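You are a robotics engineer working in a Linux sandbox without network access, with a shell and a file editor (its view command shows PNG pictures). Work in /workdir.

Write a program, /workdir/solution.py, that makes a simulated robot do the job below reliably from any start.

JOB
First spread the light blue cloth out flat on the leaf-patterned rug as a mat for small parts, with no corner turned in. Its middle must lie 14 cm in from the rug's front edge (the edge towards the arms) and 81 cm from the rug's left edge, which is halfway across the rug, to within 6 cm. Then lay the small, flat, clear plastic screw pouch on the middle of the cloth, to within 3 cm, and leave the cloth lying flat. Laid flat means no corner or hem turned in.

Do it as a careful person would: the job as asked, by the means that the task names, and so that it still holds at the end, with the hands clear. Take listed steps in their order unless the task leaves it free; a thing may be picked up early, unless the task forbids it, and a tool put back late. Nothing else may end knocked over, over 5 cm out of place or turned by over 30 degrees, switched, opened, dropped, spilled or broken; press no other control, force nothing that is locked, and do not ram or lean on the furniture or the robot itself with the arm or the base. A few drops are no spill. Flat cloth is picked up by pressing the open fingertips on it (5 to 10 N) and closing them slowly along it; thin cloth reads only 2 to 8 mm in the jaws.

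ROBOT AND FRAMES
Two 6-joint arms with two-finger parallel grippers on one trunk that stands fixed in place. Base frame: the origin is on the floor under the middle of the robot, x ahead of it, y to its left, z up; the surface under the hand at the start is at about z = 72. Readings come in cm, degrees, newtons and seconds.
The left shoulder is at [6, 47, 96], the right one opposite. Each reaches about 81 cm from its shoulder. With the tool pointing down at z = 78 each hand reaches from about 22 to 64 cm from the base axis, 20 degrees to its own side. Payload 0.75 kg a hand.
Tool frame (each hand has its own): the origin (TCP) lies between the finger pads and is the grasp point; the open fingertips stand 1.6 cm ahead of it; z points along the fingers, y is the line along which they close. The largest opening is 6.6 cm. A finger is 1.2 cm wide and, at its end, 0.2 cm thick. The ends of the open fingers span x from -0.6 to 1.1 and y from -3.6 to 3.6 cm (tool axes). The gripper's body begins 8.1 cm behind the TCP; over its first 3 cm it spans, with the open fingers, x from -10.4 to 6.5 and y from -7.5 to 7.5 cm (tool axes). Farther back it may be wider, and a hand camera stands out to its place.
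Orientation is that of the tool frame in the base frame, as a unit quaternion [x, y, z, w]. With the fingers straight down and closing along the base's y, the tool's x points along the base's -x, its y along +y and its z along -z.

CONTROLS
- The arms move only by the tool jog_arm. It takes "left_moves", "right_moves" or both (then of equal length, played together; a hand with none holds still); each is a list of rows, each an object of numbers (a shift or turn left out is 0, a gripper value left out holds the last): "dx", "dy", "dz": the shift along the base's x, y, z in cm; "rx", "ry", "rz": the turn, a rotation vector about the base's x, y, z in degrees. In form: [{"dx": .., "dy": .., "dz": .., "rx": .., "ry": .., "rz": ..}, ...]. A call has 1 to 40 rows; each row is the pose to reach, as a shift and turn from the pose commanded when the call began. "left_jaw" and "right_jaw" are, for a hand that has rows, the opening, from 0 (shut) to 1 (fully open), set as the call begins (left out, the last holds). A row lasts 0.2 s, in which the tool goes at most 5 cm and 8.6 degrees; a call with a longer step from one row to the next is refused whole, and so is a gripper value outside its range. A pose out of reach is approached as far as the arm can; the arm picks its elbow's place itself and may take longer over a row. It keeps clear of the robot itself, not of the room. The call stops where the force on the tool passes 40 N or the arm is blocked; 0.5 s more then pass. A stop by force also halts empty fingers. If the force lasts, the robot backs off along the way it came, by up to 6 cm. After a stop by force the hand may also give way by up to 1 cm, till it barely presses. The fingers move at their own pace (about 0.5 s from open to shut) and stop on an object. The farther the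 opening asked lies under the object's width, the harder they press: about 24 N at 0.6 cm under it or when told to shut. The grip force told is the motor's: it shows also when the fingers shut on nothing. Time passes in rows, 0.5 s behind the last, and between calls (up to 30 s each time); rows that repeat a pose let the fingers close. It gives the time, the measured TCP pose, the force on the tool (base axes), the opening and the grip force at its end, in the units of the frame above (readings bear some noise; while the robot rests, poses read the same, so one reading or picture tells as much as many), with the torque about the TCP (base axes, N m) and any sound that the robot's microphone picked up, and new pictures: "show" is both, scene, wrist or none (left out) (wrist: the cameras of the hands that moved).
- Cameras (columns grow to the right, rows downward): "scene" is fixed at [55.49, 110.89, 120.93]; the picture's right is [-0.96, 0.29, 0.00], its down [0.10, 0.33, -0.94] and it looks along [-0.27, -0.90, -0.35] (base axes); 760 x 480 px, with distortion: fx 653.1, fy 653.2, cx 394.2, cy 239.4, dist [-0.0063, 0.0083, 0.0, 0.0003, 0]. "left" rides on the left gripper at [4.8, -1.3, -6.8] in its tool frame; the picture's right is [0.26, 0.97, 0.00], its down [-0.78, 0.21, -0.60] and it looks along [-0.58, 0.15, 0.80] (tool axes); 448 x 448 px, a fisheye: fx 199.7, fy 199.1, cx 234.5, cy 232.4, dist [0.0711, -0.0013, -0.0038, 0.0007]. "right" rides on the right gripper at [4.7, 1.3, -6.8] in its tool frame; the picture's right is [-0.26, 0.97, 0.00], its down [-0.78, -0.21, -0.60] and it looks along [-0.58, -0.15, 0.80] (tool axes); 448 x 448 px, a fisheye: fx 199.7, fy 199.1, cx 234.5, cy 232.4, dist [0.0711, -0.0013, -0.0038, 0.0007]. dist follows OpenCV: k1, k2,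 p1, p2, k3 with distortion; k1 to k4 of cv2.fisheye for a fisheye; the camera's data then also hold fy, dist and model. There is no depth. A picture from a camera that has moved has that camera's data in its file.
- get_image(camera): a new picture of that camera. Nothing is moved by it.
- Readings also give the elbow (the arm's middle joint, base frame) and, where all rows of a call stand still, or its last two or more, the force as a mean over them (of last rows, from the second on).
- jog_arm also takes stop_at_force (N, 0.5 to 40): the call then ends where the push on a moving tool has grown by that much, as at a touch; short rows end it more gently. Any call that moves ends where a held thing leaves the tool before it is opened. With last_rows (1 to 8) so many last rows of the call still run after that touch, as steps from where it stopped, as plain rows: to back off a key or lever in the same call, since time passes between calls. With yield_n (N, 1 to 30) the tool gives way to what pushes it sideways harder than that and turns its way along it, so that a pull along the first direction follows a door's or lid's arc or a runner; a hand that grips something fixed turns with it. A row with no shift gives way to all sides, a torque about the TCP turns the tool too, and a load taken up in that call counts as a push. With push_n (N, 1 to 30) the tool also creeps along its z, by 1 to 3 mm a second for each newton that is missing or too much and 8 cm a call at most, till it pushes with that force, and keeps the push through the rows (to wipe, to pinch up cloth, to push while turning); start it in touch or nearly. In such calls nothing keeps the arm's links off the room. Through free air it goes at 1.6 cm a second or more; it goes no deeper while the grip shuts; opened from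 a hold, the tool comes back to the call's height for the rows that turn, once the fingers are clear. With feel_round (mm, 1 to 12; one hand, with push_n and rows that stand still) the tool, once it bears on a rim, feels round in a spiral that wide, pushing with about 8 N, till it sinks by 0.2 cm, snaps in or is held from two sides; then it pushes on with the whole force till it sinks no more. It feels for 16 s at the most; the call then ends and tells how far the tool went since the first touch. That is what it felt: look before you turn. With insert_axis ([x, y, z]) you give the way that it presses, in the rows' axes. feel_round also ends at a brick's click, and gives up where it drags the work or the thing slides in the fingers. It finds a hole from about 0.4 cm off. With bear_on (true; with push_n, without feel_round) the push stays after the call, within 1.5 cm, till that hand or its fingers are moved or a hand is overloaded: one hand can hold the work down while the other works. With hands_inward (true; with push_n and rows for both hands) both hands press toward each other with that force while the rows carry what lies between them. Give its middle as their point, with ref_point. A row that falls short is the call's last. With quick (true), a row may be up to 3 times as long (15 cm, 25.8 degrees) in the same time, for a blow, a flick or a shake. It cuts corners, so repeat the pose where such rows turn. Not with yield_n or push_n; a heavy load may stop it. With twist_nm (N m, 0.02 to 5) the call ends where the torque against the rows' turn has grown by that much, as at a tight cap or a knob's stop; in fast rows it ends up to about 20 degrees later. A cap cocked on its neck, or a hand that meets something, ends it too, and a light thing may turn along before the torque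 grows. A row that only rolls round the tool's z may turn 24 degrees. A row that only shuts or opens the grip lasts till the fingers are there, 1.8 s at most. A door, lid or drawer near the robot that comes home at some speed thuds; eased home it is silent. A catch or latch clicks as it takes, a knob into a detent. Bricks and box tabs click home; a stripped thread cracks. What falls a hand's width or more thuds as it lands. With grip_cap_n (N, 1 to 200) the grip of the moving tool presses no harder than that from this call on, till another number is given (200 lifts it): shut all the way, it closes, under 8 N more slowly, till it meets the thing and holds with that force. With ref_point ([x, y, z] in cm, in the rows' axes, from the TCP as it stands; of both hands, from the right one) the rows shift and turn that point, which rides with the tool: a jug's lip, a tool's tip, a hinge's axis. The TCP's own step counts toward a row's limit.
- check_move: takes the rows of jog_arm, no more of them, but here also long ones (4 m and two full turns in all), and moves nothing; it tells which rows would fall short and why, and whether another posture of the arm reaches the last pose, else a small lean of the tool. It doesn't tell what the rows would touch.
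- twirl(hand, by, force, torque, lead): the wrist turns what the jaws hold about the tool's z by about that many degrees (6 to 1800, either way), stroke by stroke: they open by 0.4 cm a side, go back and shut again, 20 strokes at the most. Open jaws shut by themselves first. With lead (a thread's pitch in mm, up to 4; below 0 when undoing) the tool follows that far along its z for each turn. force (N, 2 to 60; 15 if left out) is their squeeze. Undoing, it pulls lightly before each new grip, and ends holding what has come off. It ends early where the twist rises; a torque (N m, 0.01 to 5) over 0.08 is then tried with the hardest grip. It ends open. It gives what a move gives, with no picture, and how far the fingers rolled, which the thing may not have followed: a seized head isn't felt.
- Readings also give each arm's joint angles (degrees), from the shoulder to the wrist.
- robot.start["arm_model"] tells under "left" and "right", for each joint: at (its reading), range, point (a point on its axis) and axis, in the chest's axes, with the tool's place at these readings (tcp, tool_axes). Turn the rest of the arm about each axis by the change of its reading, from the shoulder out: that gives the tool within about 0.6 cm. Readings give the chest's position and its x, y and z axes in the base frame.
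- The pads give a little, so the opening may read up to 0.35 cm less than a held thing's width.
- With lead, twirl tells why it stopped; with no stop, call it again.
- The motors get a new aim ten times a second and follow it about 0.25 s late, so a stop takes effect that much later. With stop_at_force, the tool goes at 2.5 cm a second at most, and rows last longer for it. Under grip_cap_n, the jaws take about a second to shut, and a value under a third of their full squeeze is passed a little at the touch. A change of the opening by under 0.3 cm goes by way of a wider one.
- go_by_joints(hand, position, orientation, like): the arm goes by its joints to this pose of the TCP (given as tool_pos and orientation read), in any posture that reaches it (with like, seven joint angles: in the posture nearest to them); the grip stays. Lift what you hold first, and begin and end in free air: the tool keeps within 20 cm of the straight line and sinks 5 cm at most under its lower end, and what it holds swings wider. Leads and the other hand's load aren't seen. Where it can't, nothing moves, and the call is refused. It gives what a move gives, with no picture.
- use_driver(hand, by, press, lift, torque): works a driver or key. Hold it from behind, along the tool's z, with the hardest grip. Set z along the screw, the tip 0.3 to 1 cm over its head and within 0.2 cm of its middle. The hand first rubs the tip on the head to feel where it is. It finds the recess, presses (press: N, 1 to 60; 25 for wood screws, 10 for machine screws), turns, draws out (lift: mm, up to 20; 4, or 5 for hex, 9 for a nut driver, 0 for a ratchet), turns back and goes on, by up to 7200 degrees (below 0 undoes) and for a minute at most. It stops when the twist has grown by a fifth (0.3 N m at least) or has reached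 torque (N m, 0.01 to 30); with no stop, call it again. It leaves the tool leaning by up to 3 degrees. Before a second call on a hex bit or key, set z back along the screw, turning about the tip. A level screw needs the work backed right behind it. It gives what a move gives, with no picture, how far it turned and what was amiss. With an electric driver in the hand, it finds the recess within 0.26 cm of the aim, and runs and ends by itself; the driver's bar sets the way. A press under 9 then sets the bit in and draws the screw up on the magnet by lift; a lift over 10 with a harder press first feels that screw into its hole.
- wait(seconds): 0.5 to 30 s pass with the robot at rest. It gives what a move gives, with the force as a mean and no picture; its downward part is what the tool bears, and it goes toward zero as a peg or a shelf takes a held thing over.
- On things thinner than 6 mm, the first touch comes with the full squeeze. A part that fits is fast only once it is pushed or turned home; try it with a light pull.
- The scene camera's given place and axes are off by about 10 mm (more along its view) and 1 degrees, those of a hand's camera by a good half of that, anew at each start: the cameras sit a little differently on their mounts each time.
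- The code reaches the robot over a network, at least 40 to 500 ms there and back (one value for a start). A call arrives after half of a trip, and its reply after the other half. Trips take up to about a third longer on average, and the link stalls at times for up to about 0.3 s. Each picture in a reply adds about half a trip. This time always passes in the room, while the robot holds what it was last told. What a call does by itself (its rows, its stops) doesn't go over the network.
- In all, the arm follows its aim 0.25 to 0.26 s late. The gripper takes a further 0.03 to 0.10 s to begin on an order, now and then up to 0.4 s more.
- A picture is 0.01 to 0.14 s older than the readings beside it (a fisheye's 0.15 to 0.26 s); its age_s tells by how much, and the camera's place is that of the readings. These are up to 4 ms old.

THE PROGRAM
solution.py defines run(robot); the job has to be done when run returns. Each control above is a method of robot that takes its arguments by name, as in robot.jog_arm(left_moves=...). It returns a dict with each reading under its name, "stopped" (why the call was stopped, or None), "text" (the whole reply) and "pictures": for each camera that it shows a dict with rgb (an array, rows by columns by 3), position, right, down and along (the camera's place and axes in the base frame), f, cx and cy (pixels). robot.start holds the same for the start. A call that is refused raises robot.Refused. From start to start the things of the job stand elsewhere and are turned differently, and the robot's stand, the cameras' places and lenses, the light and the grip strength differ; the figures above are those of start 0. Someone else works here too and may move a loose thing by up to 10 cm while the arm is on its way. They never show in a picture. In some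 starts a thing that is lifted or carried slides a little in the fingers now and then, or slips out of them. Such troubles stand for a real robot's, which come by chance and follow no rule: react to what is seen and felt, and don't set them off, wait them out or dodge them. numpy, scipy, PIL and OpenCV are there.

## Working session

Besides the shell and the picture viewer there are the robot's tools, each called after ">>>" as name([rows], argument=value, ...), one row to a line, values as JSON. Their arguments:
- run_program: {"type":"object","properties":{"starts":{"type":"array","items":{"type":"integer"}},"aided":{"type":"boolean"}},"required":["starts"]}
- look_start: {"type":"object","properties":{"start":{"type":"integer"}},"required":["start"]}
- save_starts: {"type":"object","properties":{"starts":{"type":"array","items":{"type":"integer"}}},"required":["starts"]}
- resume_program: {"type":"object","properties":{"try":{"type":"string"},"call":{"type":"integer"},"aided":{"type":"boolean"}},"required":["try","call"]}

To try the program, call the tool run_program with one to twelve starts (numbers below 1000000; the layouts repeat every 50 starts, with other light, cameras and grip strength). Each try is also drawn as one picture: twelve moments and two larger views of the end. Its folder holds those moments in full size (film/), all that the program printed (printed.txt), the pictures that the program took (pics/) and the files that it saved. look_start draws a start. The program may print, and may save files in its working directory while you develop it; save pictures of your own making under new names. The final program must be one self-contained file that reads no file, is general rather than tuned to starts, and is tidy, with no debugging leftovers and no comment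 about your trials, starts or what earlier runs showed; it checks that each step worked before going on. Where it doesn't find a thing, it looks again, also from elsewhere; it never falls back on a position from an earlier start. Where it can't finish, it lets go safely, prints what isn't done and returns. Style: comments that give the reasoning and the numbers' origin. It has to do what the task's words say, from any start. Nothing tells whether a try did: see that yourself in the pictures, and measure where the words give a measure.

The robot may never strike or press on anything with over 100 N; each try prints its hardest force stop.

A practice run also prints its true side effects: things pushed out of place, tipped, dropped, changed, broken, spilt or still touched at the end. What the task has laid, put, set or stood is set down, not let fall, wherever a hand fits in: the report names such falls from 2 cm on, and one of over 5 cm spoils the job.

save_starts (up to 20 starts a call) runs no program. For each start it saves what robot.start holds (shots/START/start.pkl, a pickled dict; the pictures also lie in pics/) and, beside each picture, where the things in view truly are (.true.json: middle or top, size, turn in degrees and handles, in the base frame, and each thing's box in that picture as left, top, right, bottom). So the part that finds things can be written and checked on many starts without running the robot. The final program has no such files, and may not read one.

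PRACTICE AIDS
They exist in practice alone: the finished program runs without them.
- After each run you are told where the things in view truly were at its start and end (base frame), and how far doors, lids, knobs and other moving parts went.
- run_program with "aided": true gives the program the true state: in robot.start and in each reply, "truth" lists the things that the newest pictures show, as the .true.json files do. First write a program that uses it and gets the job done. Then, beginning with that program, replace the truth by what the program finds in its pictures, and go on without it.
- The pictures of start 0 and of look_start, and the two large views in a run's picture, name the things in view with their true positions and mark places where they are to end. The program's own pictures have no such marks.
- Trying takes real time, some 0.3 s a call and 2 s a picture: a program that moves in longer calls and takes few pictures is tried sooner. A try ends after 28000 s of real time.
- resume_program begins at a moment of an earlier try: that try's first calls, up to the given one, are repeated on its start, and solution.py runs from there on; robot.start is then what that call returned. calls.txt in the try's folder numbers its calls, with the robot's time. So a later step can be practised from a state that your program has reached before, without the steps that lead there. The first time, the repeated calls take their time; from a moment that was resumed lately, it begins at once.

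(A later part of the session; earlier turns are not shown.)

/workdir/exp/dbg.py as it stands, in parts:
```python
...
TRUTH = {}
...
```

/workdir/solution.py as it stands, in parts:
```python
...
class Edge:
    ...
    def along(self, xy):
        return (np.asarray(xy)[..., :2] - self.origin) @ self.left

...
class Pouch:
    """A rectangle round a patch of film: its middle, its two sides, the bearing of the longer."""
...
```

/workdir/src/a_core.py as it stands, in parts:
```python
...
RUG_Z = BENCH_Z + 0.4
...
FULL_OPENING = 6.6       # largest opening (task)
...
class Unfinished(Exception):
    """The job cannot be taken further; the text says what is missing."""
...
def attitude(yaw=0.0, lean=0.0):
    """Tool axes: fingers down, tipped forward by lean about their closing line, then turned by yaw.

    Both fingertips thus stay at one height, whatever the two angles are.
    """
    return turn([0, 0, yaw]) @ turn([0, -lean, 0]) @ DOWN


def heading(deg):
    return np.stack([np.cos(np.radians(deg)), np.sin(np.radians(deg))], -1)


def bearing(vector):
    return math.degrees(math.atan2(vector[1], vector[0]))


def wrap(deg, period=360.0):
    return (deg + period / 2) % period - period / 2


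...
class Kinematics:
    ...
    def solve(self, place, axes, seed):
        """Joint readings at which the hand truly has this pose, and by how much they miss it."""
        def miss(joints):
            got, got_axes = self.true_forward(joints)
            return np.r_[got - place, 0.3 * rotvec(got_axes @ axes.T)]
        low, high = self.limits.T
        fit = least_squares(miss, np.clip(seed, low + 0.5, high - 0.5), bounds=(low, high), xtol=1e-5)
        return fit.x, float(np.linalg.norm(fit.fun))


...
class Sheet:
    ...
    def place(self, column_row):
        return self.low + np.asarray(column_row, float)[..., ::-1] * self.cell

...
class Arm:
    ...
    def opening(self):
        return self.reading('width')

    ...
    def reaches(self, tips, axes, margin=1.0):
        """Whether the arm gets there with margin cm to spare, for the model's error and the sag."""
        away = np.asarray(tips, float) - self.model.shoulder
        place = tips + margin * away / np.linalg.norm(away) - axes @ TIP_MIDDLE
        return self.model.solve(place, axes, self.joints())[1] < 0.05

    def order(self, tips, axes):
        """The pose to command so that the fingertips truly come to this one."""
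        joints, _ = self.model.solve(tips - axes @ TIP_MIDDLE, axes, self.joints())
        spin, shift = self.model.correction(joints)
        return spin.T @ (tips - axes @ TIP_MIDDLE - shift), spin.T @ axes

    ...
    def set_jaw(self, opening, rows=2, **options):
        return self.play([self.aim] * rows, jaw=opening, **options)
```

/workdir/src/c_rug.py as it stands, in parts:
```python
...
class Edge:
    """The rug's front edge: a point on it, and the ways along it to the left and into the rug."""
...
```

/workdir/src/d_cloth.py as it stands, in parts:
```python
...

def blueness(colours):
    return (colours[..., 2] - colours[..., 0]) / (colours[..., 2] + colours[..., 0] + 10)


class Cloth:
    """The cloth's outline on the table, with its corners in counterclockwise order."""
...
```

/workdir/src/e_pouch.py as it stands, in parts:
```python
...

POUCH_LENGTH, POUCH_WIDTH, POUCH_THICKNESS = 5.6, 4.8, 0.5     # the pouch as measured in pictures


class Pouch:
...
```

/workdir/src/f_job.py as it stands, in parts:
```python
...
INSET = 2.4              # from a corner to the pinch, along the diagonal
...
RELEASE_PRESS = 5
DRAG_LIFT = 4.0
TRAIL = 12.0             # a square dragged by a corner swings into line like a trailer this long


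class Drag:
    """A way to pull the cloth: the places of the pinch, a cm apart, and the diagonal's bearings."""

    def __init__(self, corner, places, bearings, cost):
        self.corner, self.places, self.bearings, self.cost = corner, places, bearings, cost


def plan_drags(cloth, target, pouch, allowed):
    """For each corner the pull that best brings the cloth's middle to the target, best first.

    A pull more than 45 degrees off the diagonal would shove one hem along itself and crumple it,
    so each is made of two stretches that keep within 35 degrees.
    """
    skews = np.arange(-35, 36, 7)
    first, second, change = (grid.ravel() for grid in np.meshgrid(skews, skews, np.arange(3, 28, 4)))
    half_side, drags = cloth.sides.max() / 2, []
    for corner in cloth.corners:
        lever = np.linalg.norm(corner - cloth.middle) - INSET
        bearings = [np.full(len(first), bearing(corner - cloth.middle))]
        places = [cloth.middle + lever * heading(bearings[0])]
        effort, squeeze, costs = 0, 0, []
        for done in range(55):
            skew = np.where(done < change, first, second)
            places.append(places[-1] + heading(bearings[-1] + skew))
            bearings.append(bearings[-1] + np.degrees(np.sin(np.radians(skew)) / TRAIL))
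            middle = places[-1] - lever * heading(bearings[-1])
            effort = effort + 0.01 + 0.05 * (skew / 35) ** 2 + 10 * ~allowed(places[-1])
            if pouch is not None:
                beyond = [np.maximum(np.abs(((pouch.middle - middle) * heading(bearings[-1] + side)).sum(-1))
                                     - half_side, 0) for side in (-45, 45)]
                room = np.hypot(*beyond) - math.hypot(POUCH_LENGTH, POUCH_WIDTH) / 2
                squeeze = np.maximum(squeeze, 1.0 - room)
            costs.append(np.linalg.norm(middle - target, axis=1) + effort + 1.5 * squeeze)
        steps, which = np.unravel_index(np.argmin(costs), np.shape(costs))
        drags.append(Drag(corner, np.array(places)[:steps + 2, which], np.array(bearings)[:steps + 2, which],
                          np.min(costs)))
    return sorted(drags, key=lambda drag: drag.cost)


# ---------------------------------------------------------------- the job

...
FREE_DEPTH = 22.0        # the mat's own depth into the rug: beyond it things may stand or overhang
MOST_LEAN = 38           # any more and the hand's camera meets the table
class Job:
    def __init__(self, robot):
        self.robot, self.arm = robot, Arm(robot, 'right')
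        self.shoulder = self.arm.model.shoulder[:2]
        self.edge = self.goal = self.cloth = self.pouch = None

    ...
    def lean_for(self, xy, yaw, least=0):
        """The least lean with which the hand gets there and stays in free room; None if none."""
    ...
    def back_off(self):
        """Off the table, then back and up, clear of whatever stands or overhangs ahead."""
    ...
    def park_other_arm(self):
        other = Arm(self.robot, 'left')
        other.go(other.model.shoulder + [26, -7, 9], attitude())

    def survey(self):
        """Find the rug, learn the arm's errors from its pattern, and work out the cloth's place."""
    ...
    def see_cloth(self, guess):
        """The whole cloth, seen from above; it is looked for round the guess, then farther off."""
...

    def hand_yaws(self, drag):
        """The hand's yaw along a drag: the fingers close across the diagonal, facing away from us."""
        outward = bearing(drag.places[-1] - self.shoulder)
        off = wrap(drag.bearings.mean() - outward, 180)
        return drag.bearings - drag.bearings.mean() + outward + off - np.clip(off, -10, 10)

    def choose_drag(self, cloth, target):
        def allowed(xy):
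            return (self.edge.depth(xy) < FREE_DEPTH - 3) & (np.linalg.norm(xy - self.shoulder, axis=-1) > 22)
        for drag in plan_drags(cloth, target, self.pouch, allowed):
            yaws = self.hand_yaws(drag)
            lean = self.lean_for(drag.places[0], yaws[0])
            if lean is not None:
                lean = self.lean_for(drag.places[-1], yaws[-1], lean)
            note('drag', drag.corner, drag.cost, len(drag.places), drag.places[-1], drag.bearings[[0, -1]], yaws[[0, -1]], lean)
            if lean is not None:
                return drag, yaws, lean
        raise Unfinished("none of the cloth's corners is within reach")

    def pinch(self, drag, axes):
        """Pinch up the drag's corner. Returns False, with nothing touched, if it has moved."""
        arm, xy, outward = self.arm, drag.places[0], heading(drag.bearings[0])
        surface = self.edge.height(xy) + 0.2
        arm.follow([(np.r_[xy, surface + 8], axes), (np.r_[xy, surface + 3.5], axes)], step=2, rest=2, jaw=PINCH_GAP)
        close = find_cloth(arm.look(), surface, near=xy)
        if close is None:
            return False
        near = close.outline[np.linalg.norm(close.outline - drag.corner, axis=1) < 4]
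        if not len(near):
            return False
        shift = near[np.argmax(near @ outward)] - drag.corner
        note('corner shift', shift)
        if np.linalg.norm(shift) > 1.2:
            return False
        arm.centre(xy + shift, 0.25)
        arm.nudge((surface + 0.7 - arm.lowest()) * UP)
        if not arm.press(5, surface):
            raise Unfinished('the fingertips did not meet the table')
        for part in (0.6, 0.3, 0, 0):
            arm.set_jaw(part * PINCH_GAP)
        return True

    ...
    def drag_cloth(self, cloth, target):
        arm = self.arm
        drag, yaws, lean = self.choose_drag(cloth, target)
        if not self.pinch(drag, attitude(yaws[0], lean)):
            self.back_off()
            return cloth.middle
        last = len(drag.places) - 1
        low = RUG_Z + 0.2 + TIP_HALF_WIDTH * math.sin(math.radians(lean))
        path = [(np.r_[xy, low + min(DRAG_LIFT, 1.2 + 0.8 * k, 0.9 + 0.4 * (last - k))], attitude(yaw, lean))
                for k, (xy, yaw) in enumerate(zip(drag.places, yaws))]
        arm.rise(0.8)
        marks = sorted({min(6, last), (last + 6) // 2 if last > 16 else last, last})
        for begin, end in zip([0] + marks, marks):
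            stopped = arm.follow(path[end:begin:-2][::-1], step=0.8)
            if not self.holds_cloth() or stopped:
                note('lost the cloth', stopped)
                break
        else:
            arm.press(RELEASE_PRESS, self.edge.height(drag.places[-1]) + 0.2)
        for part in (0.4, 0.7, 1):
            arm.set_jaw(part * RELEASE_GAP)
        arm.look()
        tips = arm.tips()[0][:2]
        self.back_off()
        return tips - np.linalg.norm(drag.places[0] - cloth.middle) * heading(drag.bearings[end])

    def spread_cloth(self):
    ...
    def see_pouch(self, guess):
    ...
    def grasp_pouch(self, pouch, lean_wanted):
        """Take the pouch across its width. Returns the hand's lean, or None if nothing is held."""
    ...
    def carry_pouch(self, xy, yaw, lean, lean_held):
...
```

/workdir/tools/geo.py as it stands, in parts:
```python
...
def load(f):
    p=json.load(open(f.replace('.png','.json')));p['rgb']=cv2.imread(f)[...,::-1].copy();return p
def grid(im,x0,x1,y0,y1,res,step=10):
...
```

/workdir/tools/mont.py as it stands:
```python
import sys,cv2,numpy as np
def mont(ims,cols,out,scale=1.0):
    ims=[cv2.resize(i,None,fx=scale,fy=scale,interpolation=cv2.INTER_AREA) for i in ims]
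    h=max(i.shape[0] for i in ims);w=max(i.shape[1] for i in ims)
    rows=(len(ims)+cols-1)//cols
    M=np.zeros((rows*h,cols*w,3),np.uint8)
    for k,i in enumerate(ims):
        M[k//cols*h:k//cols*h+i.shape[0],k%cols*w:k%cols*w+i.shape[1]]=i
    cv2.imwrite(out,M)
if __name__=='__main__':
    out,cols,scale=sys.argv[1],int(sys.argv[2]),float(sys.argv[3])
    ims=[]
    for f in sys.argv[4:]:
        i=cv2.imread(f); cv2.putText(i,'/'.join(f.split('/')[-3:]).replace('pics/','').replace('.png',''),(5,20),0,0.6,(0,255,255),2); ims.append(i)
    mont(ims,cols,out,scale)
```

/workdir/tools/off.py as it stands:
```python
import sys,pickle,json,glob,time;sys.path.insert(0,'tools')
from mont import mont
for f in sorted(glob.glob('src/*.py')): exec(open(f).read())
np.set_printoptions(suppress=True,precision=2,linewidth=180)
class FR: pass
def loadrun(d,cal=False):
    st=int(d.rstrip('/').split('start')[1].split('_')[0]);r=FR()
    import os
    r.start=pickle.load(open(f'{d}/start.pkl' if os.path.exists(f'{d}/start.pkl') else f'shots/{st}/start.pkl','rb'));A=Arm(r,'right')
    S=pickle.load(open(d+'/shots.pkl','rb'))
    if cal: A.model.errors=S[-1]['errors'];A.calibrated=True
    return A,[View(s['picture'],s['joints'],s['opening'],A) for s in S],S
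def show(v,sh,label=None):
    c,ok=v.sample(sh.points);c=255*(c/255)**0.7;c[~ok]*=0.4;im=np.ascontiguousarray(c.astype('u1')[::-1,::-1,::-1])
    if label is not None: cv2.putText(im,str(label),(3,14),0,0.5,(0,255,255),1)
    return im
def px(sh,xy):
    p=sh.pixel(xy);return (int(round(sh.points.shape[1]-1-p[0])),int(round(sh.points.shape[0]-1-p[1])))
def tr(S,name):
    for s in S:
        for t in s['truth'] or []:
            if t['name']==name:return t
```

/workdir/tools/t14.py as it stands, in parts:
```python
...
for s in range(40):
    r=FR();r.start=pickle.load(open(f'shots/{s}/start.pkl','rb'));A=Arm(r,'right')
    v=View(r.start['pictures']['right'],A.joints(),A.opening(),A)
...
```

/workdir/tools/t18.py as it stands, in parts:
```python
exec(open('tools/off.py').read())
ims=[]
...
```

```bash
cd /workdir && python3 - <<'E'
import json,glob,numpy as np
for s in range(40):
    T=None
    d={}
    for f in glob.glob(f'shots/{s}/pics/*.true.json'):
        j=json.load(open(f))
        L=j if isinstance(j,list) else j.get('things',j)
        for t in L: d[t['name']]=t
    c=d.get('microfibre cloth');b=d.get('screw bag')
    print(s,c and c['centre'],c and c.get('yaw'), b and b['centre'], b and b['yaw'], b and np.round(np.array(b['centre'][:2])-c['centre'][:2],1))
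print(d.keys()); print(c); print(b)
E
```

```text
0 [42.2, -23.2, 72.1] None [50.8, -50.7, 72.2] 98.0 [  8.6 -27.5]
1 [42.2, -18.2, 72.1] None [29.5, -55.0, 72.2] 67.0 [-12.7 -36.8]
2 [37.2, -23.2, 72.1] None [36.1, -54.9, 72.2] -31.0 [ -1.1 -31.7]
3 [32.1, -28.2, 72.1] None [37.9, -67.2, 72.2] 112.0 [  5.8 -39. ]
4 [42.2, -23.2, 72.1] None [46.8, -56.7, 72.2] -50.0 [  4.6 -33.5]
5 [37.1, -28.2, 72.1] None [25.8, -51.2, 72.2] 104.0 [-11.3 -23. ]
6 [37.2, -18.2, 72.1] None [32.6, -36.5, 72.2] 167.0 [ -4.6 -18.3]
7 [37.2, -23.2, 72.1] None [44.1, -40.8, 72.2] 113.0 [  6.9 -17.6]
8 [37.1, -28.2, 72.1] None [35.8, -48.7, 72.2] -134.0 [ -1.3 -20.5]
9 [37.2, -28.2, 72.1] None [42.6, -60.2, 72.2] 97.0 [  5.4 -32. ]
10 [37.2, -18.2, 72.1] None [33.6, -57.0, 72.2] -33.0 [ -3.6 -38.8]
11 [37.2, -23.2, 72.1] None [33.2, -59.5, 72.2] 153.0 [ -4.  -36.3]
12 [37.1, -28.2, 72.1] None [40.3, -43.9, 72.2] 47.0 [  3.2 -15.7]
13 [42.2, -18.2, 72.1] None [51.0, -58.4, 72.2] -171.0 [  8.8 -40.2]
14 [37.2, -23.2, 72.1] None [38.3, -44.0, 72.2] 110.0 [  1.1 -20.8]
15 [37.2, -18.2, 72.1] None [36.4, -61.5, 72.2] 79.0 [ -0.8 -43.3]
16 [42.2, -28.2, 72.1] None [35.7, -48.3, 72.2] -148.0 [ -6.5 -20.1]
17 [37.2, -23.2, 72.1] None [32.0, -67.2, 72.2] -51.0 [ -5.2 -44. ]
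18 [37.2, -18.2, 72.1] None [44.9, -59.5, 72.2] 75.0 [  7.7 -41.3]
19 [37.2, -18.2, 72.1] None [46.1, -38.5, 72.2] 174.0 [  8.9 -20.3]
20 [37.2, -28.2, 72.1] None [36.9, -64.1, 72.2] -122.0 [ -0.3 -35.9]
21 [42.1, -28.2, 72.1] None [41.2, -48.6, 72.2] 20.0 [ -0.9 -20.4]
22 [37.2, -28.2, 72.1] None [36.9, -43.9, 72.2] -127.0 [ -0.3 -15.7]
23 [32.2, -28.2, 72.1] None [25.5, -54.8, 72.2] -114.0 [ -6.7 -26.6]
24 [32.2, -28.2, 72.1] None [26.6, -50.7, 72.2] -86.0 [ -5.6 -22.5]
25 [37.2, -23.2, 72.1] None [40.1, -44.2, 72.2] -6.0 [  2.9 -21. ]
26 [32.2, -28.2, 72.1] None [25.7, -49.8, 72.2] -20.0 [ -6.5 -21.6]
27 [37.2, -23.2, 72.1] None [33.8, -48.0, 72.2] 84.0 [ -3.4 -24.8]
28 [37.2, -18.2, 72.1] None [46.6, -42.9, 72.2] -57.0 [  9.4 -24.7]
29 [37.2, -23.2, 72.1] None [38.8, -49.3, 72.2] -49.0 [  1.6 -26.1]
30 [37.1, -28.2, 72.1] None [29.2, -52.9, 72.2] 153.0 [ -7.9 -24.7]
31 [37.2, -23.2, 72.1] None [40.0, -49.8, 72.2] -80.0 [  2.8 -26.6]
32 [42.2, -18.2, 72.1] None [40.5, -49.2, 72.2] 73.0 [ -1.7 -31. ]
33 [37.2, -23.2, 72.1] None [31.5, -51.9, 72.2] -146.0 [ -5.7 -28.7]
34 [37.2, -23.2, 72.1] None [34.2, -40.2, 72.2] -30.0 [ -3. -17.]
35 [37.2, -18.2, 72.1] None [37.6, -37.1, 72.2] 80.0 [  0.4 -18.9]
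36 [37.2, -23.2, 72.1] None [39.2, -43.4, 72.2] -46.0 [  2.  -20.2]
37 [37.2, -23.2, 72.1] None [26.9, -63.0, 72.2] -24.0 [-10.3 -39.8]
38 [37.2, -18.2, 72.1] None [27.1, -48.4, 72.2] -133.0 [-10.1 -30.2]
39 [42.2, -23.2, 72.1] None [48.0, -59.8, 72.2] -174.0 [  5.8 -36.6]
dict_keys(['microfibre cloth', 'rug front', 'screw bag', 'alcohol pad'])
{'name': 'microfibre cloth', 'centre': [42.2, -23.2, 72.1], 'corners': [[49.8, -30.1, 72.1], [48.7, -15.4, 72.1], [34.0, -16.2, 72.1], [35.2, -30.9, 72.2]], 'top_z': 72.2, 'box': [45, 67, 144, 173]}
{'name': 'screw bag', 'centre': [48.0, -59.8, 72.2], 'size': [5.6, 4.8, 0.5], 'yaw': -174.0, 'tilt': 0, 'foot_top_z': [72.0, 72.5]}
```

```bash
cd /workdir && cp -r src src_v1 && python3 - <<'E'
s=open('src/f_job.py').read()
a=s.index('class Drag:'); b=s.index('# ---------------------------------------------------------------- the job')
new='''class Drag:
    """A pull by one corner: the pinch's places, a cm apart, with the diagonal's and hand's bearings."""

    def __init__(self, corner, places, diagonals, yaws, cost):
        self.corner, self.places, self.diagonals, self.yaws, self.cost = corner, places, diagonals, yaws, cost


def plan_drag(cloth, corner, twist, target, pouch, edge, allowed):
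    """The pull by this corner that best brings the cloth's middle to the target.

    All pulls made of a curve and then a straight line are played through, and their faults are
    weighed in cm of miss. None goes more than 45 degrees off the diagonal, as that would shove a
    hem along itself and crumple it. twist is the hand's yaw less the diagonal's bearing.
    """
    skews = np.arange(-42, 43, 6)
    first, second, change = (grid.ravel() for grid in np.meshgrid(skews, skews, np.arange(0, 28, 2)))
    half_diagonal = CLOTH_SIDE / math.sqrt(2)
    lever = np.linalg.norm(corner - cloth.middle) - INSET
    diagonals = [np.full(len(first), bearing(corner - cloth.middle))]
    places = [cloth.middle + lever * heading(diagonals[0])]
    way, effort, snag, brush, costs = 0, 100 * ~allowed(places[0], diagonals[0] + twist), 0, 0, []
    for done in range(55):
        way = np.where(done > change, way, diagonals[-1] + np.where(done < change, first, second))
        skew = np.radians(way - diagonals[-1])
        places.append(places[-1] + heading(way))
        diagonals.append(diagonals[-1] + np.degrees(np.sin(skew) / TRAIL))
        middle = places[-1] - lever * heading(diagonals[-1])
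        effort = effort + 0.01 + 0.05 * skew ** 2 + 100 * ~allowed(places[-1], diagonals[-1] + twist)
        # A leading hem that meets the rug's edge broadside is rolled under by that step; one that
        # meets it aslant rides up bit by bit, and its far corner with it.
        for side in (-1, 1):
            depth = edge.depth(middle + half_diagonal * heading(diagonals[-1] + 90 * side))
            slant = np.abs(wrap(diagonals[-1] + 135 * side - bearing(edge.left), 180))
            snag = np.maximum(snag, (LEAST_SLANT - slant) * ((depth > -3) & (depth < 0)))
        if pouch is not None:
            beyond = [np.abs(((pouch.middle - middle) * heading(diagonals[-1] + side)).sum(-1)) for side in (-45, 45)]
            room = np.hypot(*np.maximum(np.array(beyond) - CLOTH_SIDE / 2, 0)) - POUCH_RADIUS
            brush = np.maximum(brush, 1.0 - room)
        costs.append(np.linalg.norm(middle - target, axis=1) + effort + 0.2 * snag + 1.5 * brush)
    steps, best = np.unravel_index(np.argmin(costs), np.shape(costs))
    diagonals = np.array(diagonals)[:steps + 2, best]
    return Drag(corner, np.array(places)[:steps + 2, best], diagonals, diagonals + twist, np.min(costs))


'''
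s=s[:a]+new+s[b:]
s=s.replace("TRAIL = 12.0 ","LEAST_SLANT = 32\nTRAIL = 12.0 ")
a=s.index('    def hand_yaws'); b=s.index('    def pinch(')
new='''    def choose_drag(self, cloth, target):
        """The best drag, and the lean with which the hand gets through all of it."""
        askew = np.arange(-100, 101, 20)
        reach = [self.arm.farthest(angle, MOST_LEAN, RUG_Z + 1) for angle in askew]

        def allowed(xy, yaw):
            away = xy - self.shoulder
            limit = np.interp(wrap(yaw - np.degrees(np.arctan2(away[:, 1], away[:, 0]))), askew, reach, 0, 0)
            distance = np.linalg.norm(away, axis=1)
            return (self.edge.depth(xy) < FREE_DEPTH - 3) & (distance > 20) & (distance < limit)

        drags = []
        for corner in cloth.corners:
            # The fingers close across the diagonal with the hand facing away from us; up to 10
            # degrees of that are given up for reach.
            diagonal = bearing(corner - cloth.middle)
            off = wrap(diagonal - bearing(target - self.shoulder), 180)
            twist = bearing(target - self.shoulder) + off - np.clip(off, -10, 10) - diagonal
            drags.append(plan_drag(cloth, corner, twist, target, self.pouch, self.edge, allowed))
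        for drag in sorted(drags, key=lambda drag: drag.cost):
            lean = 0
            for k in (0, -1):
                lean = None if lean is None else self.lean_for(drag.places[k], drag.yaws[k], lean)
            note('drag', drag.corner, drag.cost, len(drag.places), drag.places[-1], drag.diagonals[[0, -1]], drag.yaws[[0, -1]], lean)
            if lean is not None and drag.cost < np.linalg.norm(cloth.middle - target) + 3:
                return drag, lean
        raise Unfinished('no corner of the cloth can be pulled towards its place')

'''
s=s[:a]+new+s[b:]
s=s.replace("heading(drag.bearings[0])","heading(drag.diagonals[0])").replace("drag.bearings[end]","drag.diagonals[end]")
s=s.replace("drag, yaws, lean = self.choose_drag(cloth, target)","drag, lean = self.choose_drag(cloth, target)").replace("attitude(yaws[0], lean)","attitude(drag.yaws[0], lean)").replace("zip(drag.places, yaws)","zip(drag.places, drag.yaws)")
open('src/f_job.py','w').write(s)
s=open('src/a_core.py').read()
s=s.replace('''    def order(self, tips, axes):''','''    def farthest(self, askew, lean, z):
        """How far from the shoulder the fingertips get at height z, the hand turned askew to the arm."""
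        near, far = 35.0, 85.0
        for _ in range(8):
            out = (near + far) / 2
            tips = np.r_[self.model.shoulder[:2] + [out, 0], z]
            near, far = (out, far) if self.reaches(tips, attitude(askew, lean), 0.8) else (near, out)
        return near

    def order(self, tips, axes):''')
open('src/a_core.py','w').write(s)
s=open('src/d_cloth.py').read()
s=s.replace("def blueness","CLOTH_SIDE = 14.7        # of the square cloth, as measured in pictures\n\n\ndef blueness",1)
open('src/d_cloth.py','w').write(s)
s=open('src/e_pouch.py').read()
s=s.replace("in pictures\n","in pictures\nPOUCH_RADIUS = math.hypot(POUCH_LENGTH, POUCH_WIDTH) / 2\n",1)
open('src/e_pouch.py','w').write(s)
E
cat > tools/t20.py <<'E'
exec(open('tools/off.py').read())
def truth(s):
    d={}
    for f in glob.glob(f'shots/{s}/pics/*.true.json'):
        j=json.load(open(f)); L=j if isinstance(j,list) else j.get('things',j)
        for t in L: d[t['name']]=t
    return d
note=lambda *a:None
ims=[]
for s in [13,0,16,7,12,22,19,24,28,35]:
    r=FR(); r.start=pickle.load(open(f'shots/{s}/start.pkl','rb')); J=Job(r); T=truth(s)
    c=np.array(T['microfibre cloth']['corners'])[:,:2]; C=Cloth(c,True); m=np.array(T['microfibre cloth']['centre'][:2])
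    J.edge=Edge(np.array([[m[0]+12.3,-50],[m[0]+12.3,0]])); J.goal=m+[26.5,-12.1]
    J.pouch=FR(); J.pouch.middle=np.array(T['screw bag']['centre'][:2])
    t=time.time(); d,lean=J.choose_drag(C,J.goal-1.5*J.edge.inward)
    mid=d.places[-1]-8*heading(d.diagonals[-1])
    print(s,round(time.time()-t,1),'n',len(d.places),'cost',round(d.cost,1),'lean',lean,'miss',mid-J.goal,'diag max',d.diagonals.max().round(),'end',d.diagonals[-1].round(),'yaw',d.yaws[[0,-1]],'depth',J.edge.depth(d.places[-1]).round(1))
    im=np.full((400,360,3),255,'u1'); P=lambda xy:(int(120-(xy[1]-m[1])*7),int(320-(xy[0]-m[0])*7))
    cv2.line(im,P([m[0]+12.3,-90]),P([m[0]+12.3,20]),(0,100,0),2)
    for k in list(range(0,len(d.places),4))+[-1]:
        mm=d.places[k]-8*heading(d.diagonals[k]); cv2.polylines(im,[np.array([P(mm+10.4*heading(d.diagonals[k]+90*i)) for i in range(4)])],True,(255,150,0),1)
    cv2.polylines(im,[np.array([P(p) for p in d.places])],False,(0,0,255),2); cv2.circle(im,P(J.pouch.middle),int(3.7*7),(0,0,0),1); cv2.circle(im,P(J.goal),3,(0,0,0),-1); cv2.putText(im,str(s),(3,14),0,0.5,(0,0,0),1)
    ims.append(im)
cv2.imwrite('view/plans.png',np.vstack([np.hstack(ims[:5]),np.hstack(ims[5:])]))
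E
python3 tools/t20.py
```

```text
13 8.1 n 31 cost 3.0 lean 33.25 miss [-3.36  0.09] diag max -10.0 end -39.0 yaw [-31.46 -28.96] depth 17.1
0 8.1 n 33 cost 2.1 lean 38.0 miss [-1.75  1.13] diag max -3.0 end -37.0 yaw [-31.46 -27.37] depth 18.8
16 8.5 n 33 cost 2.1 lean 38.0 miss [-1.75  1.13] diag max -3.0 end -37.0 yaw [-31.46 -27.37] depth 18.8
7 9.5 n 33 cost 2.1 lean 38.0 miss [-1.75  1.13] diag max -3.0 end -37.0 yaw [-31.46 -27.37] depth 18.8
12 8.9 n 33 cost 2.7 lean 38.0 miss [-1.65  1.13] diag max -3.0 end -37.0 yaw [-31.46 -27.37] depth 18.9
22 8.7 n 33 cost 2.1 lean 38.0 miss [-1.75  1.13] diag max -3.0 end -37.0 yaw [-31.46 -27.37] depth 18.8
19 8.1 n 33 cost 2.1 lean 38.0 miss [-1.75  1.13] diag max -3.0 end -37.0 yaw [-31.46 -27.37] depth 18.8
24 8.6 n 33 cost 2.1 lean 38.0 miss [-1.75  1.13] diag max -3.0 end -37.0 yaw [-31.46 -27.37] depth 18.8
28 8.3 n 33 cost 2.1 lean 38.0 miss [-1.75  1.13] diag max -3.0 end -37.0 yaw [-31.46 -27.37] depth 18.8
35 7.9 n 33 cost 2.1 lean 38.0 miss [-1.75  1.13] diag max -3.0 end -37.0 yaw [-31.46 -27.37] depth 18.8
```

View /workdir/view/plans.png

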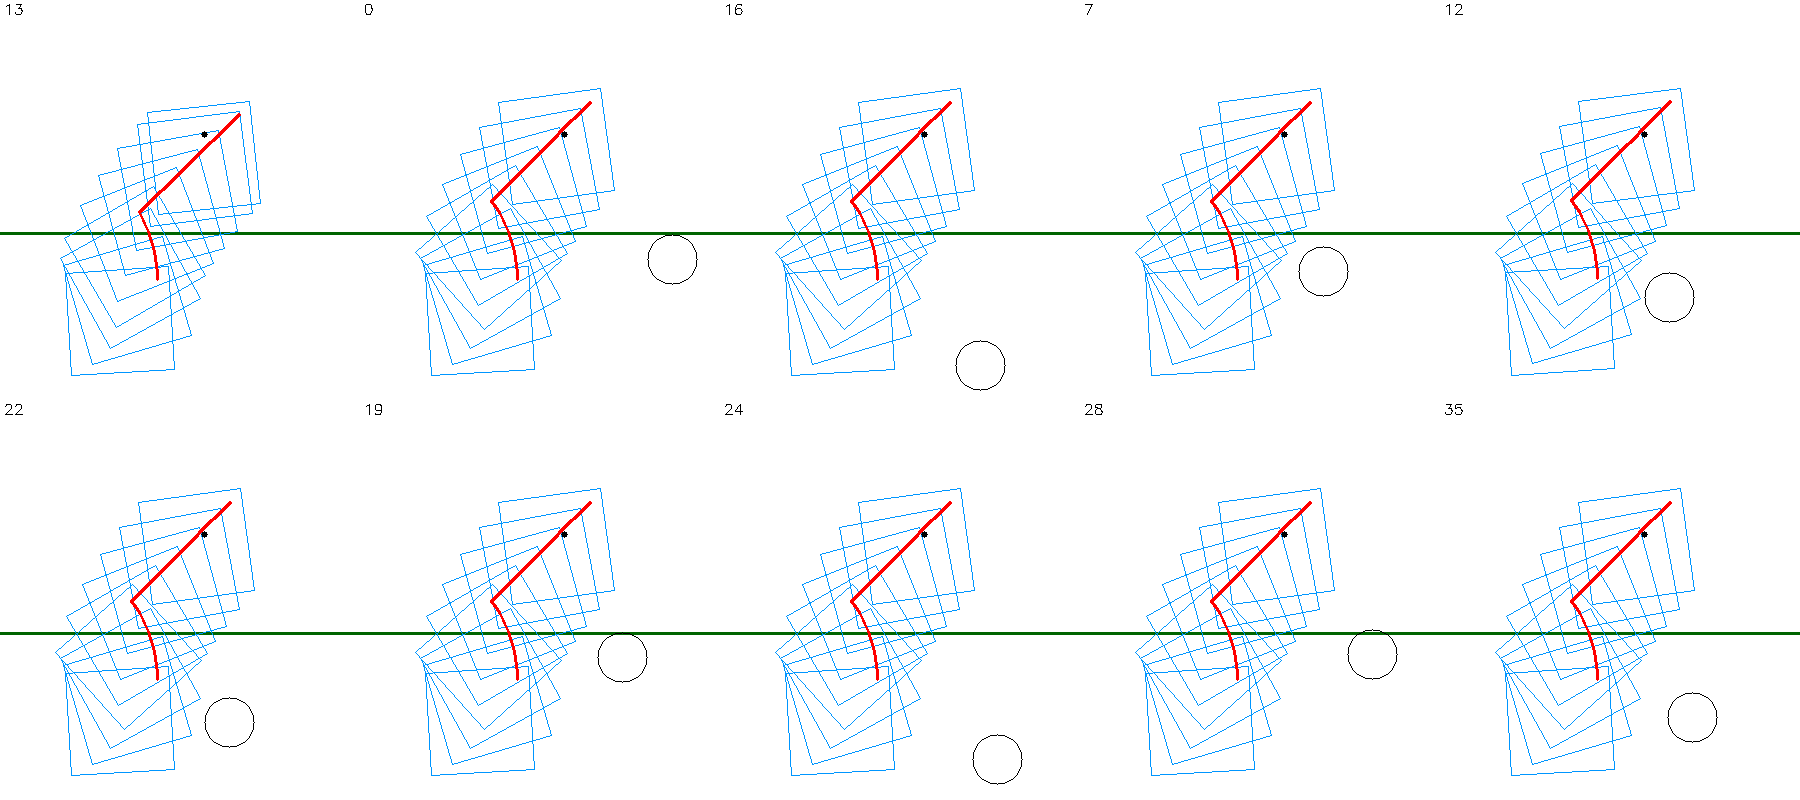

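```bash
cd /workdir && python3 - <<'E'
s=open('src/f_job.py').read()
s=s.replace('''        askew = np.arange(-100, 101, 20)
        reach = [self.arm.farthest(angle, MOST_LEAN, RUG_Z + 1) for angle in askew]
''','''        askew = np.array([0, 20, 35, 50, 70, 90])
        self.reach = self.reach or [self.arm.farthest(angle, MOST_LEAN, RUG_Z + 1) for angle in askew]
''').replace("np.interp(wrap(yaw - np.degrees(np.arctan2(away[:, 1], away[:, 0]))), askew, reach, 0, 0)","np.interp(np.abs(wrap(yaw - bearing(away))), askew, self.reach, right=0)")
s=s.replace("self.edge = self.goal = self.cloth = self.pouch = None","self.edge = self.goal = self.cloth = self.pouch = self.reach = None")
s=s.replace("DRAG_LIFT = 4.0","DRAG_LIFT = 4.5")
open('src/f_job.py','w').write(s)
s=open('src/a_core.py').read()
s=s.replace("    return math.degrees(math.atan2(vector[1], vector[0]))","    return np.degrees(np.arctan2(vector[..., 1], vector[..., 0]))")
s=s.replace("bounds=(low, high), xtol=1e-5)","bounds=(low, high), xtol=1e-5, max_nfev=30)")
open('src/a_core.py','w').write(s)
E
python3 tools/t20.py | head -4
cat > exp/e9.py <<'E'
_find = find_pouch
OFF = [np.zeros(2)]
def find_pouch(view, middle, span, z):
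    p = _find(view, middle, span, z)
    if USE_TRUTH:
        t = TRUTH['screw bag']; note('DET', p and (p.middle - OFF[0] - t['centre'][:2]))
        p = Pouch(np.array([[0,0],[1,0],[1,1],[0,1.]])); p.middle = np.array(t['centre'][:2]) + OFF[0]; p.yaw = wrap(t['yaw'], 180)
    return p
USE_TRUTH = False
def _run(robot):
    global USE_TRUTH
    job = Job(robot); job.park_other_arm(); job.survey(); job.spread_cloth(); arm = job.arm
    OFF[0] = job.cloth.middle - TRUTH['microfibre cloth']['centre'][:2]; note('OFF', OFF)
    guess = job.see_pouch(job.pouch.middle).middle; USE_TRUTH = True
    a = job.edge.along(job.cloth.middle)
    for target in [job.edge.place(a - 14, 0.5), job.edge.place(a - 17, 7), job.edge.place(a+1, 3), job.cloth.middle - 7 * job.edge.left, job.cloth.middle]:
        pouch = job.see_pouch(guess); yaw = bearing(target - job.shoulder); lean = job.lean_for(target, yaw)
        held = job.grasp_pouch(pouch, lean); note('HELD', held)
        if held is not None:
            job.carry_pouch(target, yaw, lean, held); guess = arm.tips()[0][:2]
            arm.set_jaw(min(arm.opening() + 0.6, FULL_OPENING)); arm.set_jaw(min(arm.opening() + 0.6, FULL_OPENING))
        job.back_off()
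    job.see_pouch(guess); job.see_cloth(job.cloth.middle)
E
cat src/*.py exp/dbg.py exp/e9.py > solution.py
```

```text
13 5.0 n 31 cost 3.0 lean 33.25 miss [-3.36  0.09] diag max -10.0 end -39.0 yaw [-31.46 -28.96] depth 17.1
0 5.2 n 33 cost 2.1 lean 38.0 miss [-1.75  1.13] diag max -3.0 end -37.0 yaw [-31.46 -27.37] depth 18.8
16 4.7 n 33 cost 2.1 lean 38.0 miss [-1.75  1.13] diag max -3.0 end -37.0 yaw [-31.46 -27.37] depth 18.8
7 5.5 n 33 cost 2.1 lean 38.0 miss [-1.75  1.13] diag max -3.0 end -37.0 yaw [-31.46 -27.37] depth 18.8
```

>>> run_program(starts=[13,12,26,3,19,39], aided=true)

```text
start 13: the program ran to its end; ended at 361 s after 202 calls; force stops 0; side effects: none; picture: runs/013_start13/film.png
truly, at the start (base frame, cm): microfibre cloth middle [42.2, -18.2, 72.1]; rug front top [66.0, -17.0, 72.4], turned -90.0 degrees; screw bag middle [51.0, -58.4, 72.2], turned -171.0 degrees; alcohol pad middle [44.0, 40.0, 73.4], turned -90.0 degrees; blue brush middle [32.0, 41.3, 72.3], turned -82.0 degrees; plastic spudger middle [36.0, 41.0, 72.2], turned -94.0 degrees
truly, at the end (base frame, cm): microfibre cloth middle [68.5, -31.4, 72.8]; rug front top [66.0, -17.0, 72.4], turned -90.0 degrees; screw bag middle [64.6, -30.6, 73.3], turned -164.0 degrees; blue brush middle [32.0, 41.3, 72.3], turned -82.0 degrees; plastic spudger middle [36.0, 41.0, 72.2], turned -94.0 degrees; alcohol pad middle [44.0, 40.0, 73.4], turned -90.0 degrees; computer mouse middle [70.4, -60.9, 74.1], turned -94.0 degrees
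truly, parts that move: laptop lid turns from 0 (shut) to 130 (open) degrees: -0 at the start, -0 to -0 on the way, -0 at the end; near controller right stick turns from -22 (shut) to 22 (open) degrees: -0 at the start, -0 to -0 on the way, -0 at the end; near controller left stick turns from -22 (shut) to 22 (open) degrees: -0 at the start, -0 to -0 on the way, -0 at the end; fan rotor turns from 0 (shut) to 360 (open) degrees: -0 at the start, -0 to -0 on the way, -0 at the end; lower case fan turns from 0 (shut) to 360 (open) degrees: 0 at the start, 0 to 0 on the way, 0 at the end

start 12: the program ran to its end; ended at 333 s after 200 calls; force stops 0; side effects: none; picture: runs/013_start12/film.png
truly, at the start (base frame, cm): microfibre cloth middle [37.1, -28.2, 72.1]; rug front top [61.0, -27.0, 72.4], turned -90.0 degrees; screw bag middle [40.3, -43.9, 72.2], turned 47.0 degrees; blue brush middle [27.0, 31.3, 72.3], turned -82.0 degrees; alcohol pad middle [39.0, 30.0, 73.4], turned -90.0 degrees; plastic spudger middle [31.0, 31.0, 72.2], turned -94.0 degrees; dropper cap middle [69.3, 8.8, 78.9], turned 0.0 degrees
truly, at the end (base frame, cm): microfibre cloth middle [63.9, -40.6, 72.6]; rug front top [61.0, -27.0, 72.4], turned -90.0 degrees; screw bag middle [61.8, -40.5, 73.2], turned 5.0 degrees; alcohol pad middle [39.0, 30.0, 73.4], turned -90.0 degrees; plastic spudger middle [31.0, 31.0, 72.2], turned -94.0 degrees; blue brush middle [27.0, 31.3, 72.3], turned -82.0 degrees; star pillow middle [56.3, 54.5, 75.5]; computer mouse middle [65.4, -70.9, 74.1], turned -94.0 degrees
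truly, parts that move: laptop lid turns from 0 (shut) to 130 (open) degrees: -0 at the start, -0 to -0 on the way, -0 at the end; near controller right stick turns from -22 (shut) to 22 (open) degrees: -0 at the start, -0 to -0 on the way, -0 at the end; near controller left stick turns from -22 (shut) to 22 (open) degrees: -0 at the start, -0 to -0 on the way, -0 at the end; fan rotor turns from 0 (shut) to 360 (open) degrees: -0 at the start, -0 to -0 on the way, -0 at the end; lower case fan turns from 0 (shut) to 360 (open) degrees: 0 at the start, 0 to 0 on the way, 0 at the end

start 26: the program ran to its end; ended at 345 s after 192 calls; force stops 0; side effects: none; picture: runs/013_start26/film.png
truly, at the start (base frame, cm): microfibre cloth middle [32.2, -28.2, 72.1]; rug front top [56.0, -27.0, 72.4], turned -90.0 degrees; screw bag middle [25.7, -49.8, 72.2], turned -20.0 degrees; alcohol pad middle [34.0, 30.0, 73.4], turned -90.0 degrees; blue brush middle [22.0, 31.3, 72.3], turned -82.0 degrees; plastic spudger middle [26.0, 31.0, 72.2], turned -94.0 degrees; dropper cap middle [64.3, 8.8, 78.9], turned 0.0 degrees; oil bottle middle [64.3, 8.8, 75.5], turned 0.0 degrees
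truly, at the end (base frame, cm): microfibre cloth middle [57.4, -39.9, 72.5]; rug front top [56.0, -27.0, 72.4], turned -90.0 degrees; screw bag middle [57.7, -39.4, 72.8], turned 9.0 degrees; alcohol pad middle [34.0, 30.0, 73.4], turned -90.0 degrees; plastic spudger middle [26.0, 31.0, 72.2], turned -94.0 degrees; blue brush middle [22.0, 31.3, 72.3], turned -82.0 degrees; computer mouse middle [60.4, -70.9, 74.1], turned -94.0 degrees; star pillow middle [51.3, 54.5, 75.5]
truly, parts that move: laptop lid turns from 0 (shut) to 130 (open) degrees: -0 at the start, -0 to -0 on the way, -0 at the end; board power button slides from 0 (shut) to 1 (open) mm: -0 at the start, -0 to -0 on the way, -0 at the end; fan rotor turns from 0 (shut) to 360 (open) degrees: -0 at the start, -0 to -0 on the way, -0 at the end; near controller right stick turns from -22 (shut) to 22 (open) degrees: -0 at the start, -0 to -0 on the way, -0 at the end; near controller left stick turns from -22 (shut) to 22 (open) degrees: -0 at the start, -0 to -0 on the way, -0 at the end

start 3: the program ran to its end; ended at 318 s after 203 calls; force stops 0; side effects: none; picture: runs/013_start3/film.png
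truly, at the start (base frame, cm): microfibre cloth middle [32.1, -28.2, 72.1]; rug front top [56.0, -27.0, 72.4], turned -90.0 degrees; screw bag middle [37.9, -67.2, 72.2], turned 112.0 degrees; alcohol pad middle [34.0, 30.0, 73.4], turned -90.0 degrees; blue brush middle [22.0, 31.3, 72.3], turned -82.0 degrees; plastic spudger middle [26.0, 31.0, 72.2], turned -94.0 degrees; dropper cap middle [64.3, 8.8, 78.9], turned 0.0 degrees; computer mouse middle [60.4, -70.9, 74.1], turned -94.0 degrees; oil bottle middle [64.3, 8.8, 75.5], turned 0.0 degrees; memory module middle [79.4, -43.6, 91.6], turned -88.0 degrees; board power button middle [80.2, -49.3, 91.6], slid to -0.0 (shut 0.0, open 0.1)
truly, at the end (base frame, cm): microfibre cloth middle [57.7, -39.6, 72.5]; rug front top [56.0, -27.0, 72.4], turned -90.0 degrees; screw bag middle [57.9, -39.2, 72.8], turned -172.0 degrees; alcohol pad middle [34.0, 30.0, 73.4], turned -90.0 degrees; plastic spudger middle [26.0, 31.0, 72.2], turned -94.0 degrees; blue brush middle [22.0, 31.3, 72.3], turned -82.0 degrees; computer mouse middle [60.4, -70.9, 74.1], turned -94.0 degrees; star pillow middle [51.3, 54.5, 75.5]
truly, parts that move: board power button slides from 0 (shut) to 1 (open) mm: -0 at the start, -0 to -0 on the way, -0 at the end; laptop lid turns from 0 (shut) to 130 (open) degrees: -0 at the start, -0 to -0 on the way, -0 at the end; fan rotor turns from 0 (shut) to 360 (open) degrees: -0 at the start, -0 to -0 on the way, -0 at the end; near controller right stick turns from -22 (shut) to 22 (open) degrees: -0 at the start, -0 to -0 on the way, -0 at the end; near controller left stick turns from -22 (shut) to 22 (open) degrees: -0 at the start, -0 to -0 on the way, -0 at the end; lower case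 fan turns from 0 (shut) to 360 (open) degrees: 0 at the start, 0 to 0 on the way, 0 at the end

start 19: the program ran to its end; ended at 304 s after 215 calls; force stops 0; side effects: none; picture: runs/013_start19/film.png
truly, at the start (base frame, cm): microfibre cloth middle [37.2, -18.2, 72.1]; rug front top [61.0, -17.0, 72.4], turned -90.0 degrees; screw bag middle [46.1, -38.5, 72.2], turned 174.0 degrees; dropper cap middle [69.3, 18.8, 78.9], turned 0.0 degrees; oil bottle middle [69.3, 18.8, 75.5], turned 0.0 degrees; alcohol pad middle [39.0, 40.0, 73.4], turned -90.0 degrees; plastic spudger middle [31.0, 41.0, 72.2], turned -94.0 degrees; blue brush middle [27.0, 41.3, 72.3], turned -82.0 degrees; dropper cap middle [76.8, 29.6, 79.1], turned -20.0 degrees; memory module middle [84.4, -33.6, 91.6], turned -88.0 degrees; laptop lid middle [84.3, -26.4, 89.9], turned to -0.0 degrees (shut 0.0, open 130.0)
truly, at the end (base frame, cm): microfibre cloth middle [62.8, -30.8, 72.5]; screw bag middle [62.6, -30.4, 72.8], turned -163.0 degrees; alcohol pad middle [39.0, 40.0, 73.4], turned -90.0 degrees; plastic spudger middle [31.0, 41.0, 72.2], turned -94.0 degrees; blue brush middle [27.0, 41.3, 72.3], turned -82.0 degrees; computer mouse middle [65.4, -60.9, 74.1], turned -94.0 degrees; solid state drive middle [37.0, -90.0, 72.7], turned -92.0 degrees
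truly, parts that move: laptop lid turns from 0 (shut) to 130 (open) degrees: -0 at the start, -0 to -0 on the way, -0 at the end; board power button slides from 0 (shut) to 1 (open) mm: -0 at the start, -0 to -0 on the way, -0 at the end; front fan screw turns from 0 (shut) to 1800 (open) degrees: -0 at the start, -0 to -0 on the way, -0 at the end; right fan screw turns from 0 (shut) to 1800 (open) degrees: -0 at the start, -0 to -0 on the way, -0 at the end; near controller right stick turns from -22 (shut) to 22 (open) degrees: -0 at the start, -0 to -0 on the way, -0 at the end; near controller left stick turns from -22 (shut) to 22 (open) degrees: -0 at the start, -0 to -0 on the way, -0 at the end; fan rotor turns from 0 (shut) to 360 (open) degrees: -0 at the start, -0 to -0 on the way, -0 at the end

start 39: the program ran to its end; ended at 320 s after 213 calls; force stops 0; side effects: none; picture: runs/013_start39/film.png
truly, at the start (base frame, cm): microfibre cloth middle [42.2, -23.2, 72.1]; rug front top [66.0, -22.0, 72.4], turned -90.0 degrees; screw bag middle [48.0, -59.8, 72.2], turned -174.0 degrees; alcohol pad middle [44.0, 35.0, 73.4], turned -90.0 degrees
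truly, at the end (base frame, cm): microfibre cloth middle [69.9, -34.6, 73.2]; rug front top [66.0, -22.0, 72.4], turned -90.0 degrees; screw bag middle [68.9, -35.0, 72.8], turned -171.0 degrees; blue brush middle [32.0, 36.3, 72.3], turned -82.0 degrees; plastic spudger middle [36.0, 36.0, 72.2], turned -94.0 degrees; alcohol pad middle [44.0, 35.0, 73.4], turned -90.0 degrees; computer mouse middle [70.4, -65.9, 74.1], turned -94.0 degrees
truly, parts that move: near controller right stick turns from -22 (shut) to 22 (open) degrees: -0 at the start, -0 to -0 on the way, -0 at the end; laptop lid turns from 0 (shut) to 130 (open) degrees: -0 at the start, -0 to -0 on the way, -0 at the end; near controller left stick turns from -22 (shut) to 22 (open) degrees: -0 at the start, -0 to -0 on the way, -0 at the end; fan rotor turns from 0 (shut) to 360 (open) degrees: -0 at the start, -0 to -0 on the way, -0 at the end; lower case fan turns from 0 (shut) to 360 (open) degrees: 0 at the start, 0 to 0 on the way, 0 at the end
```

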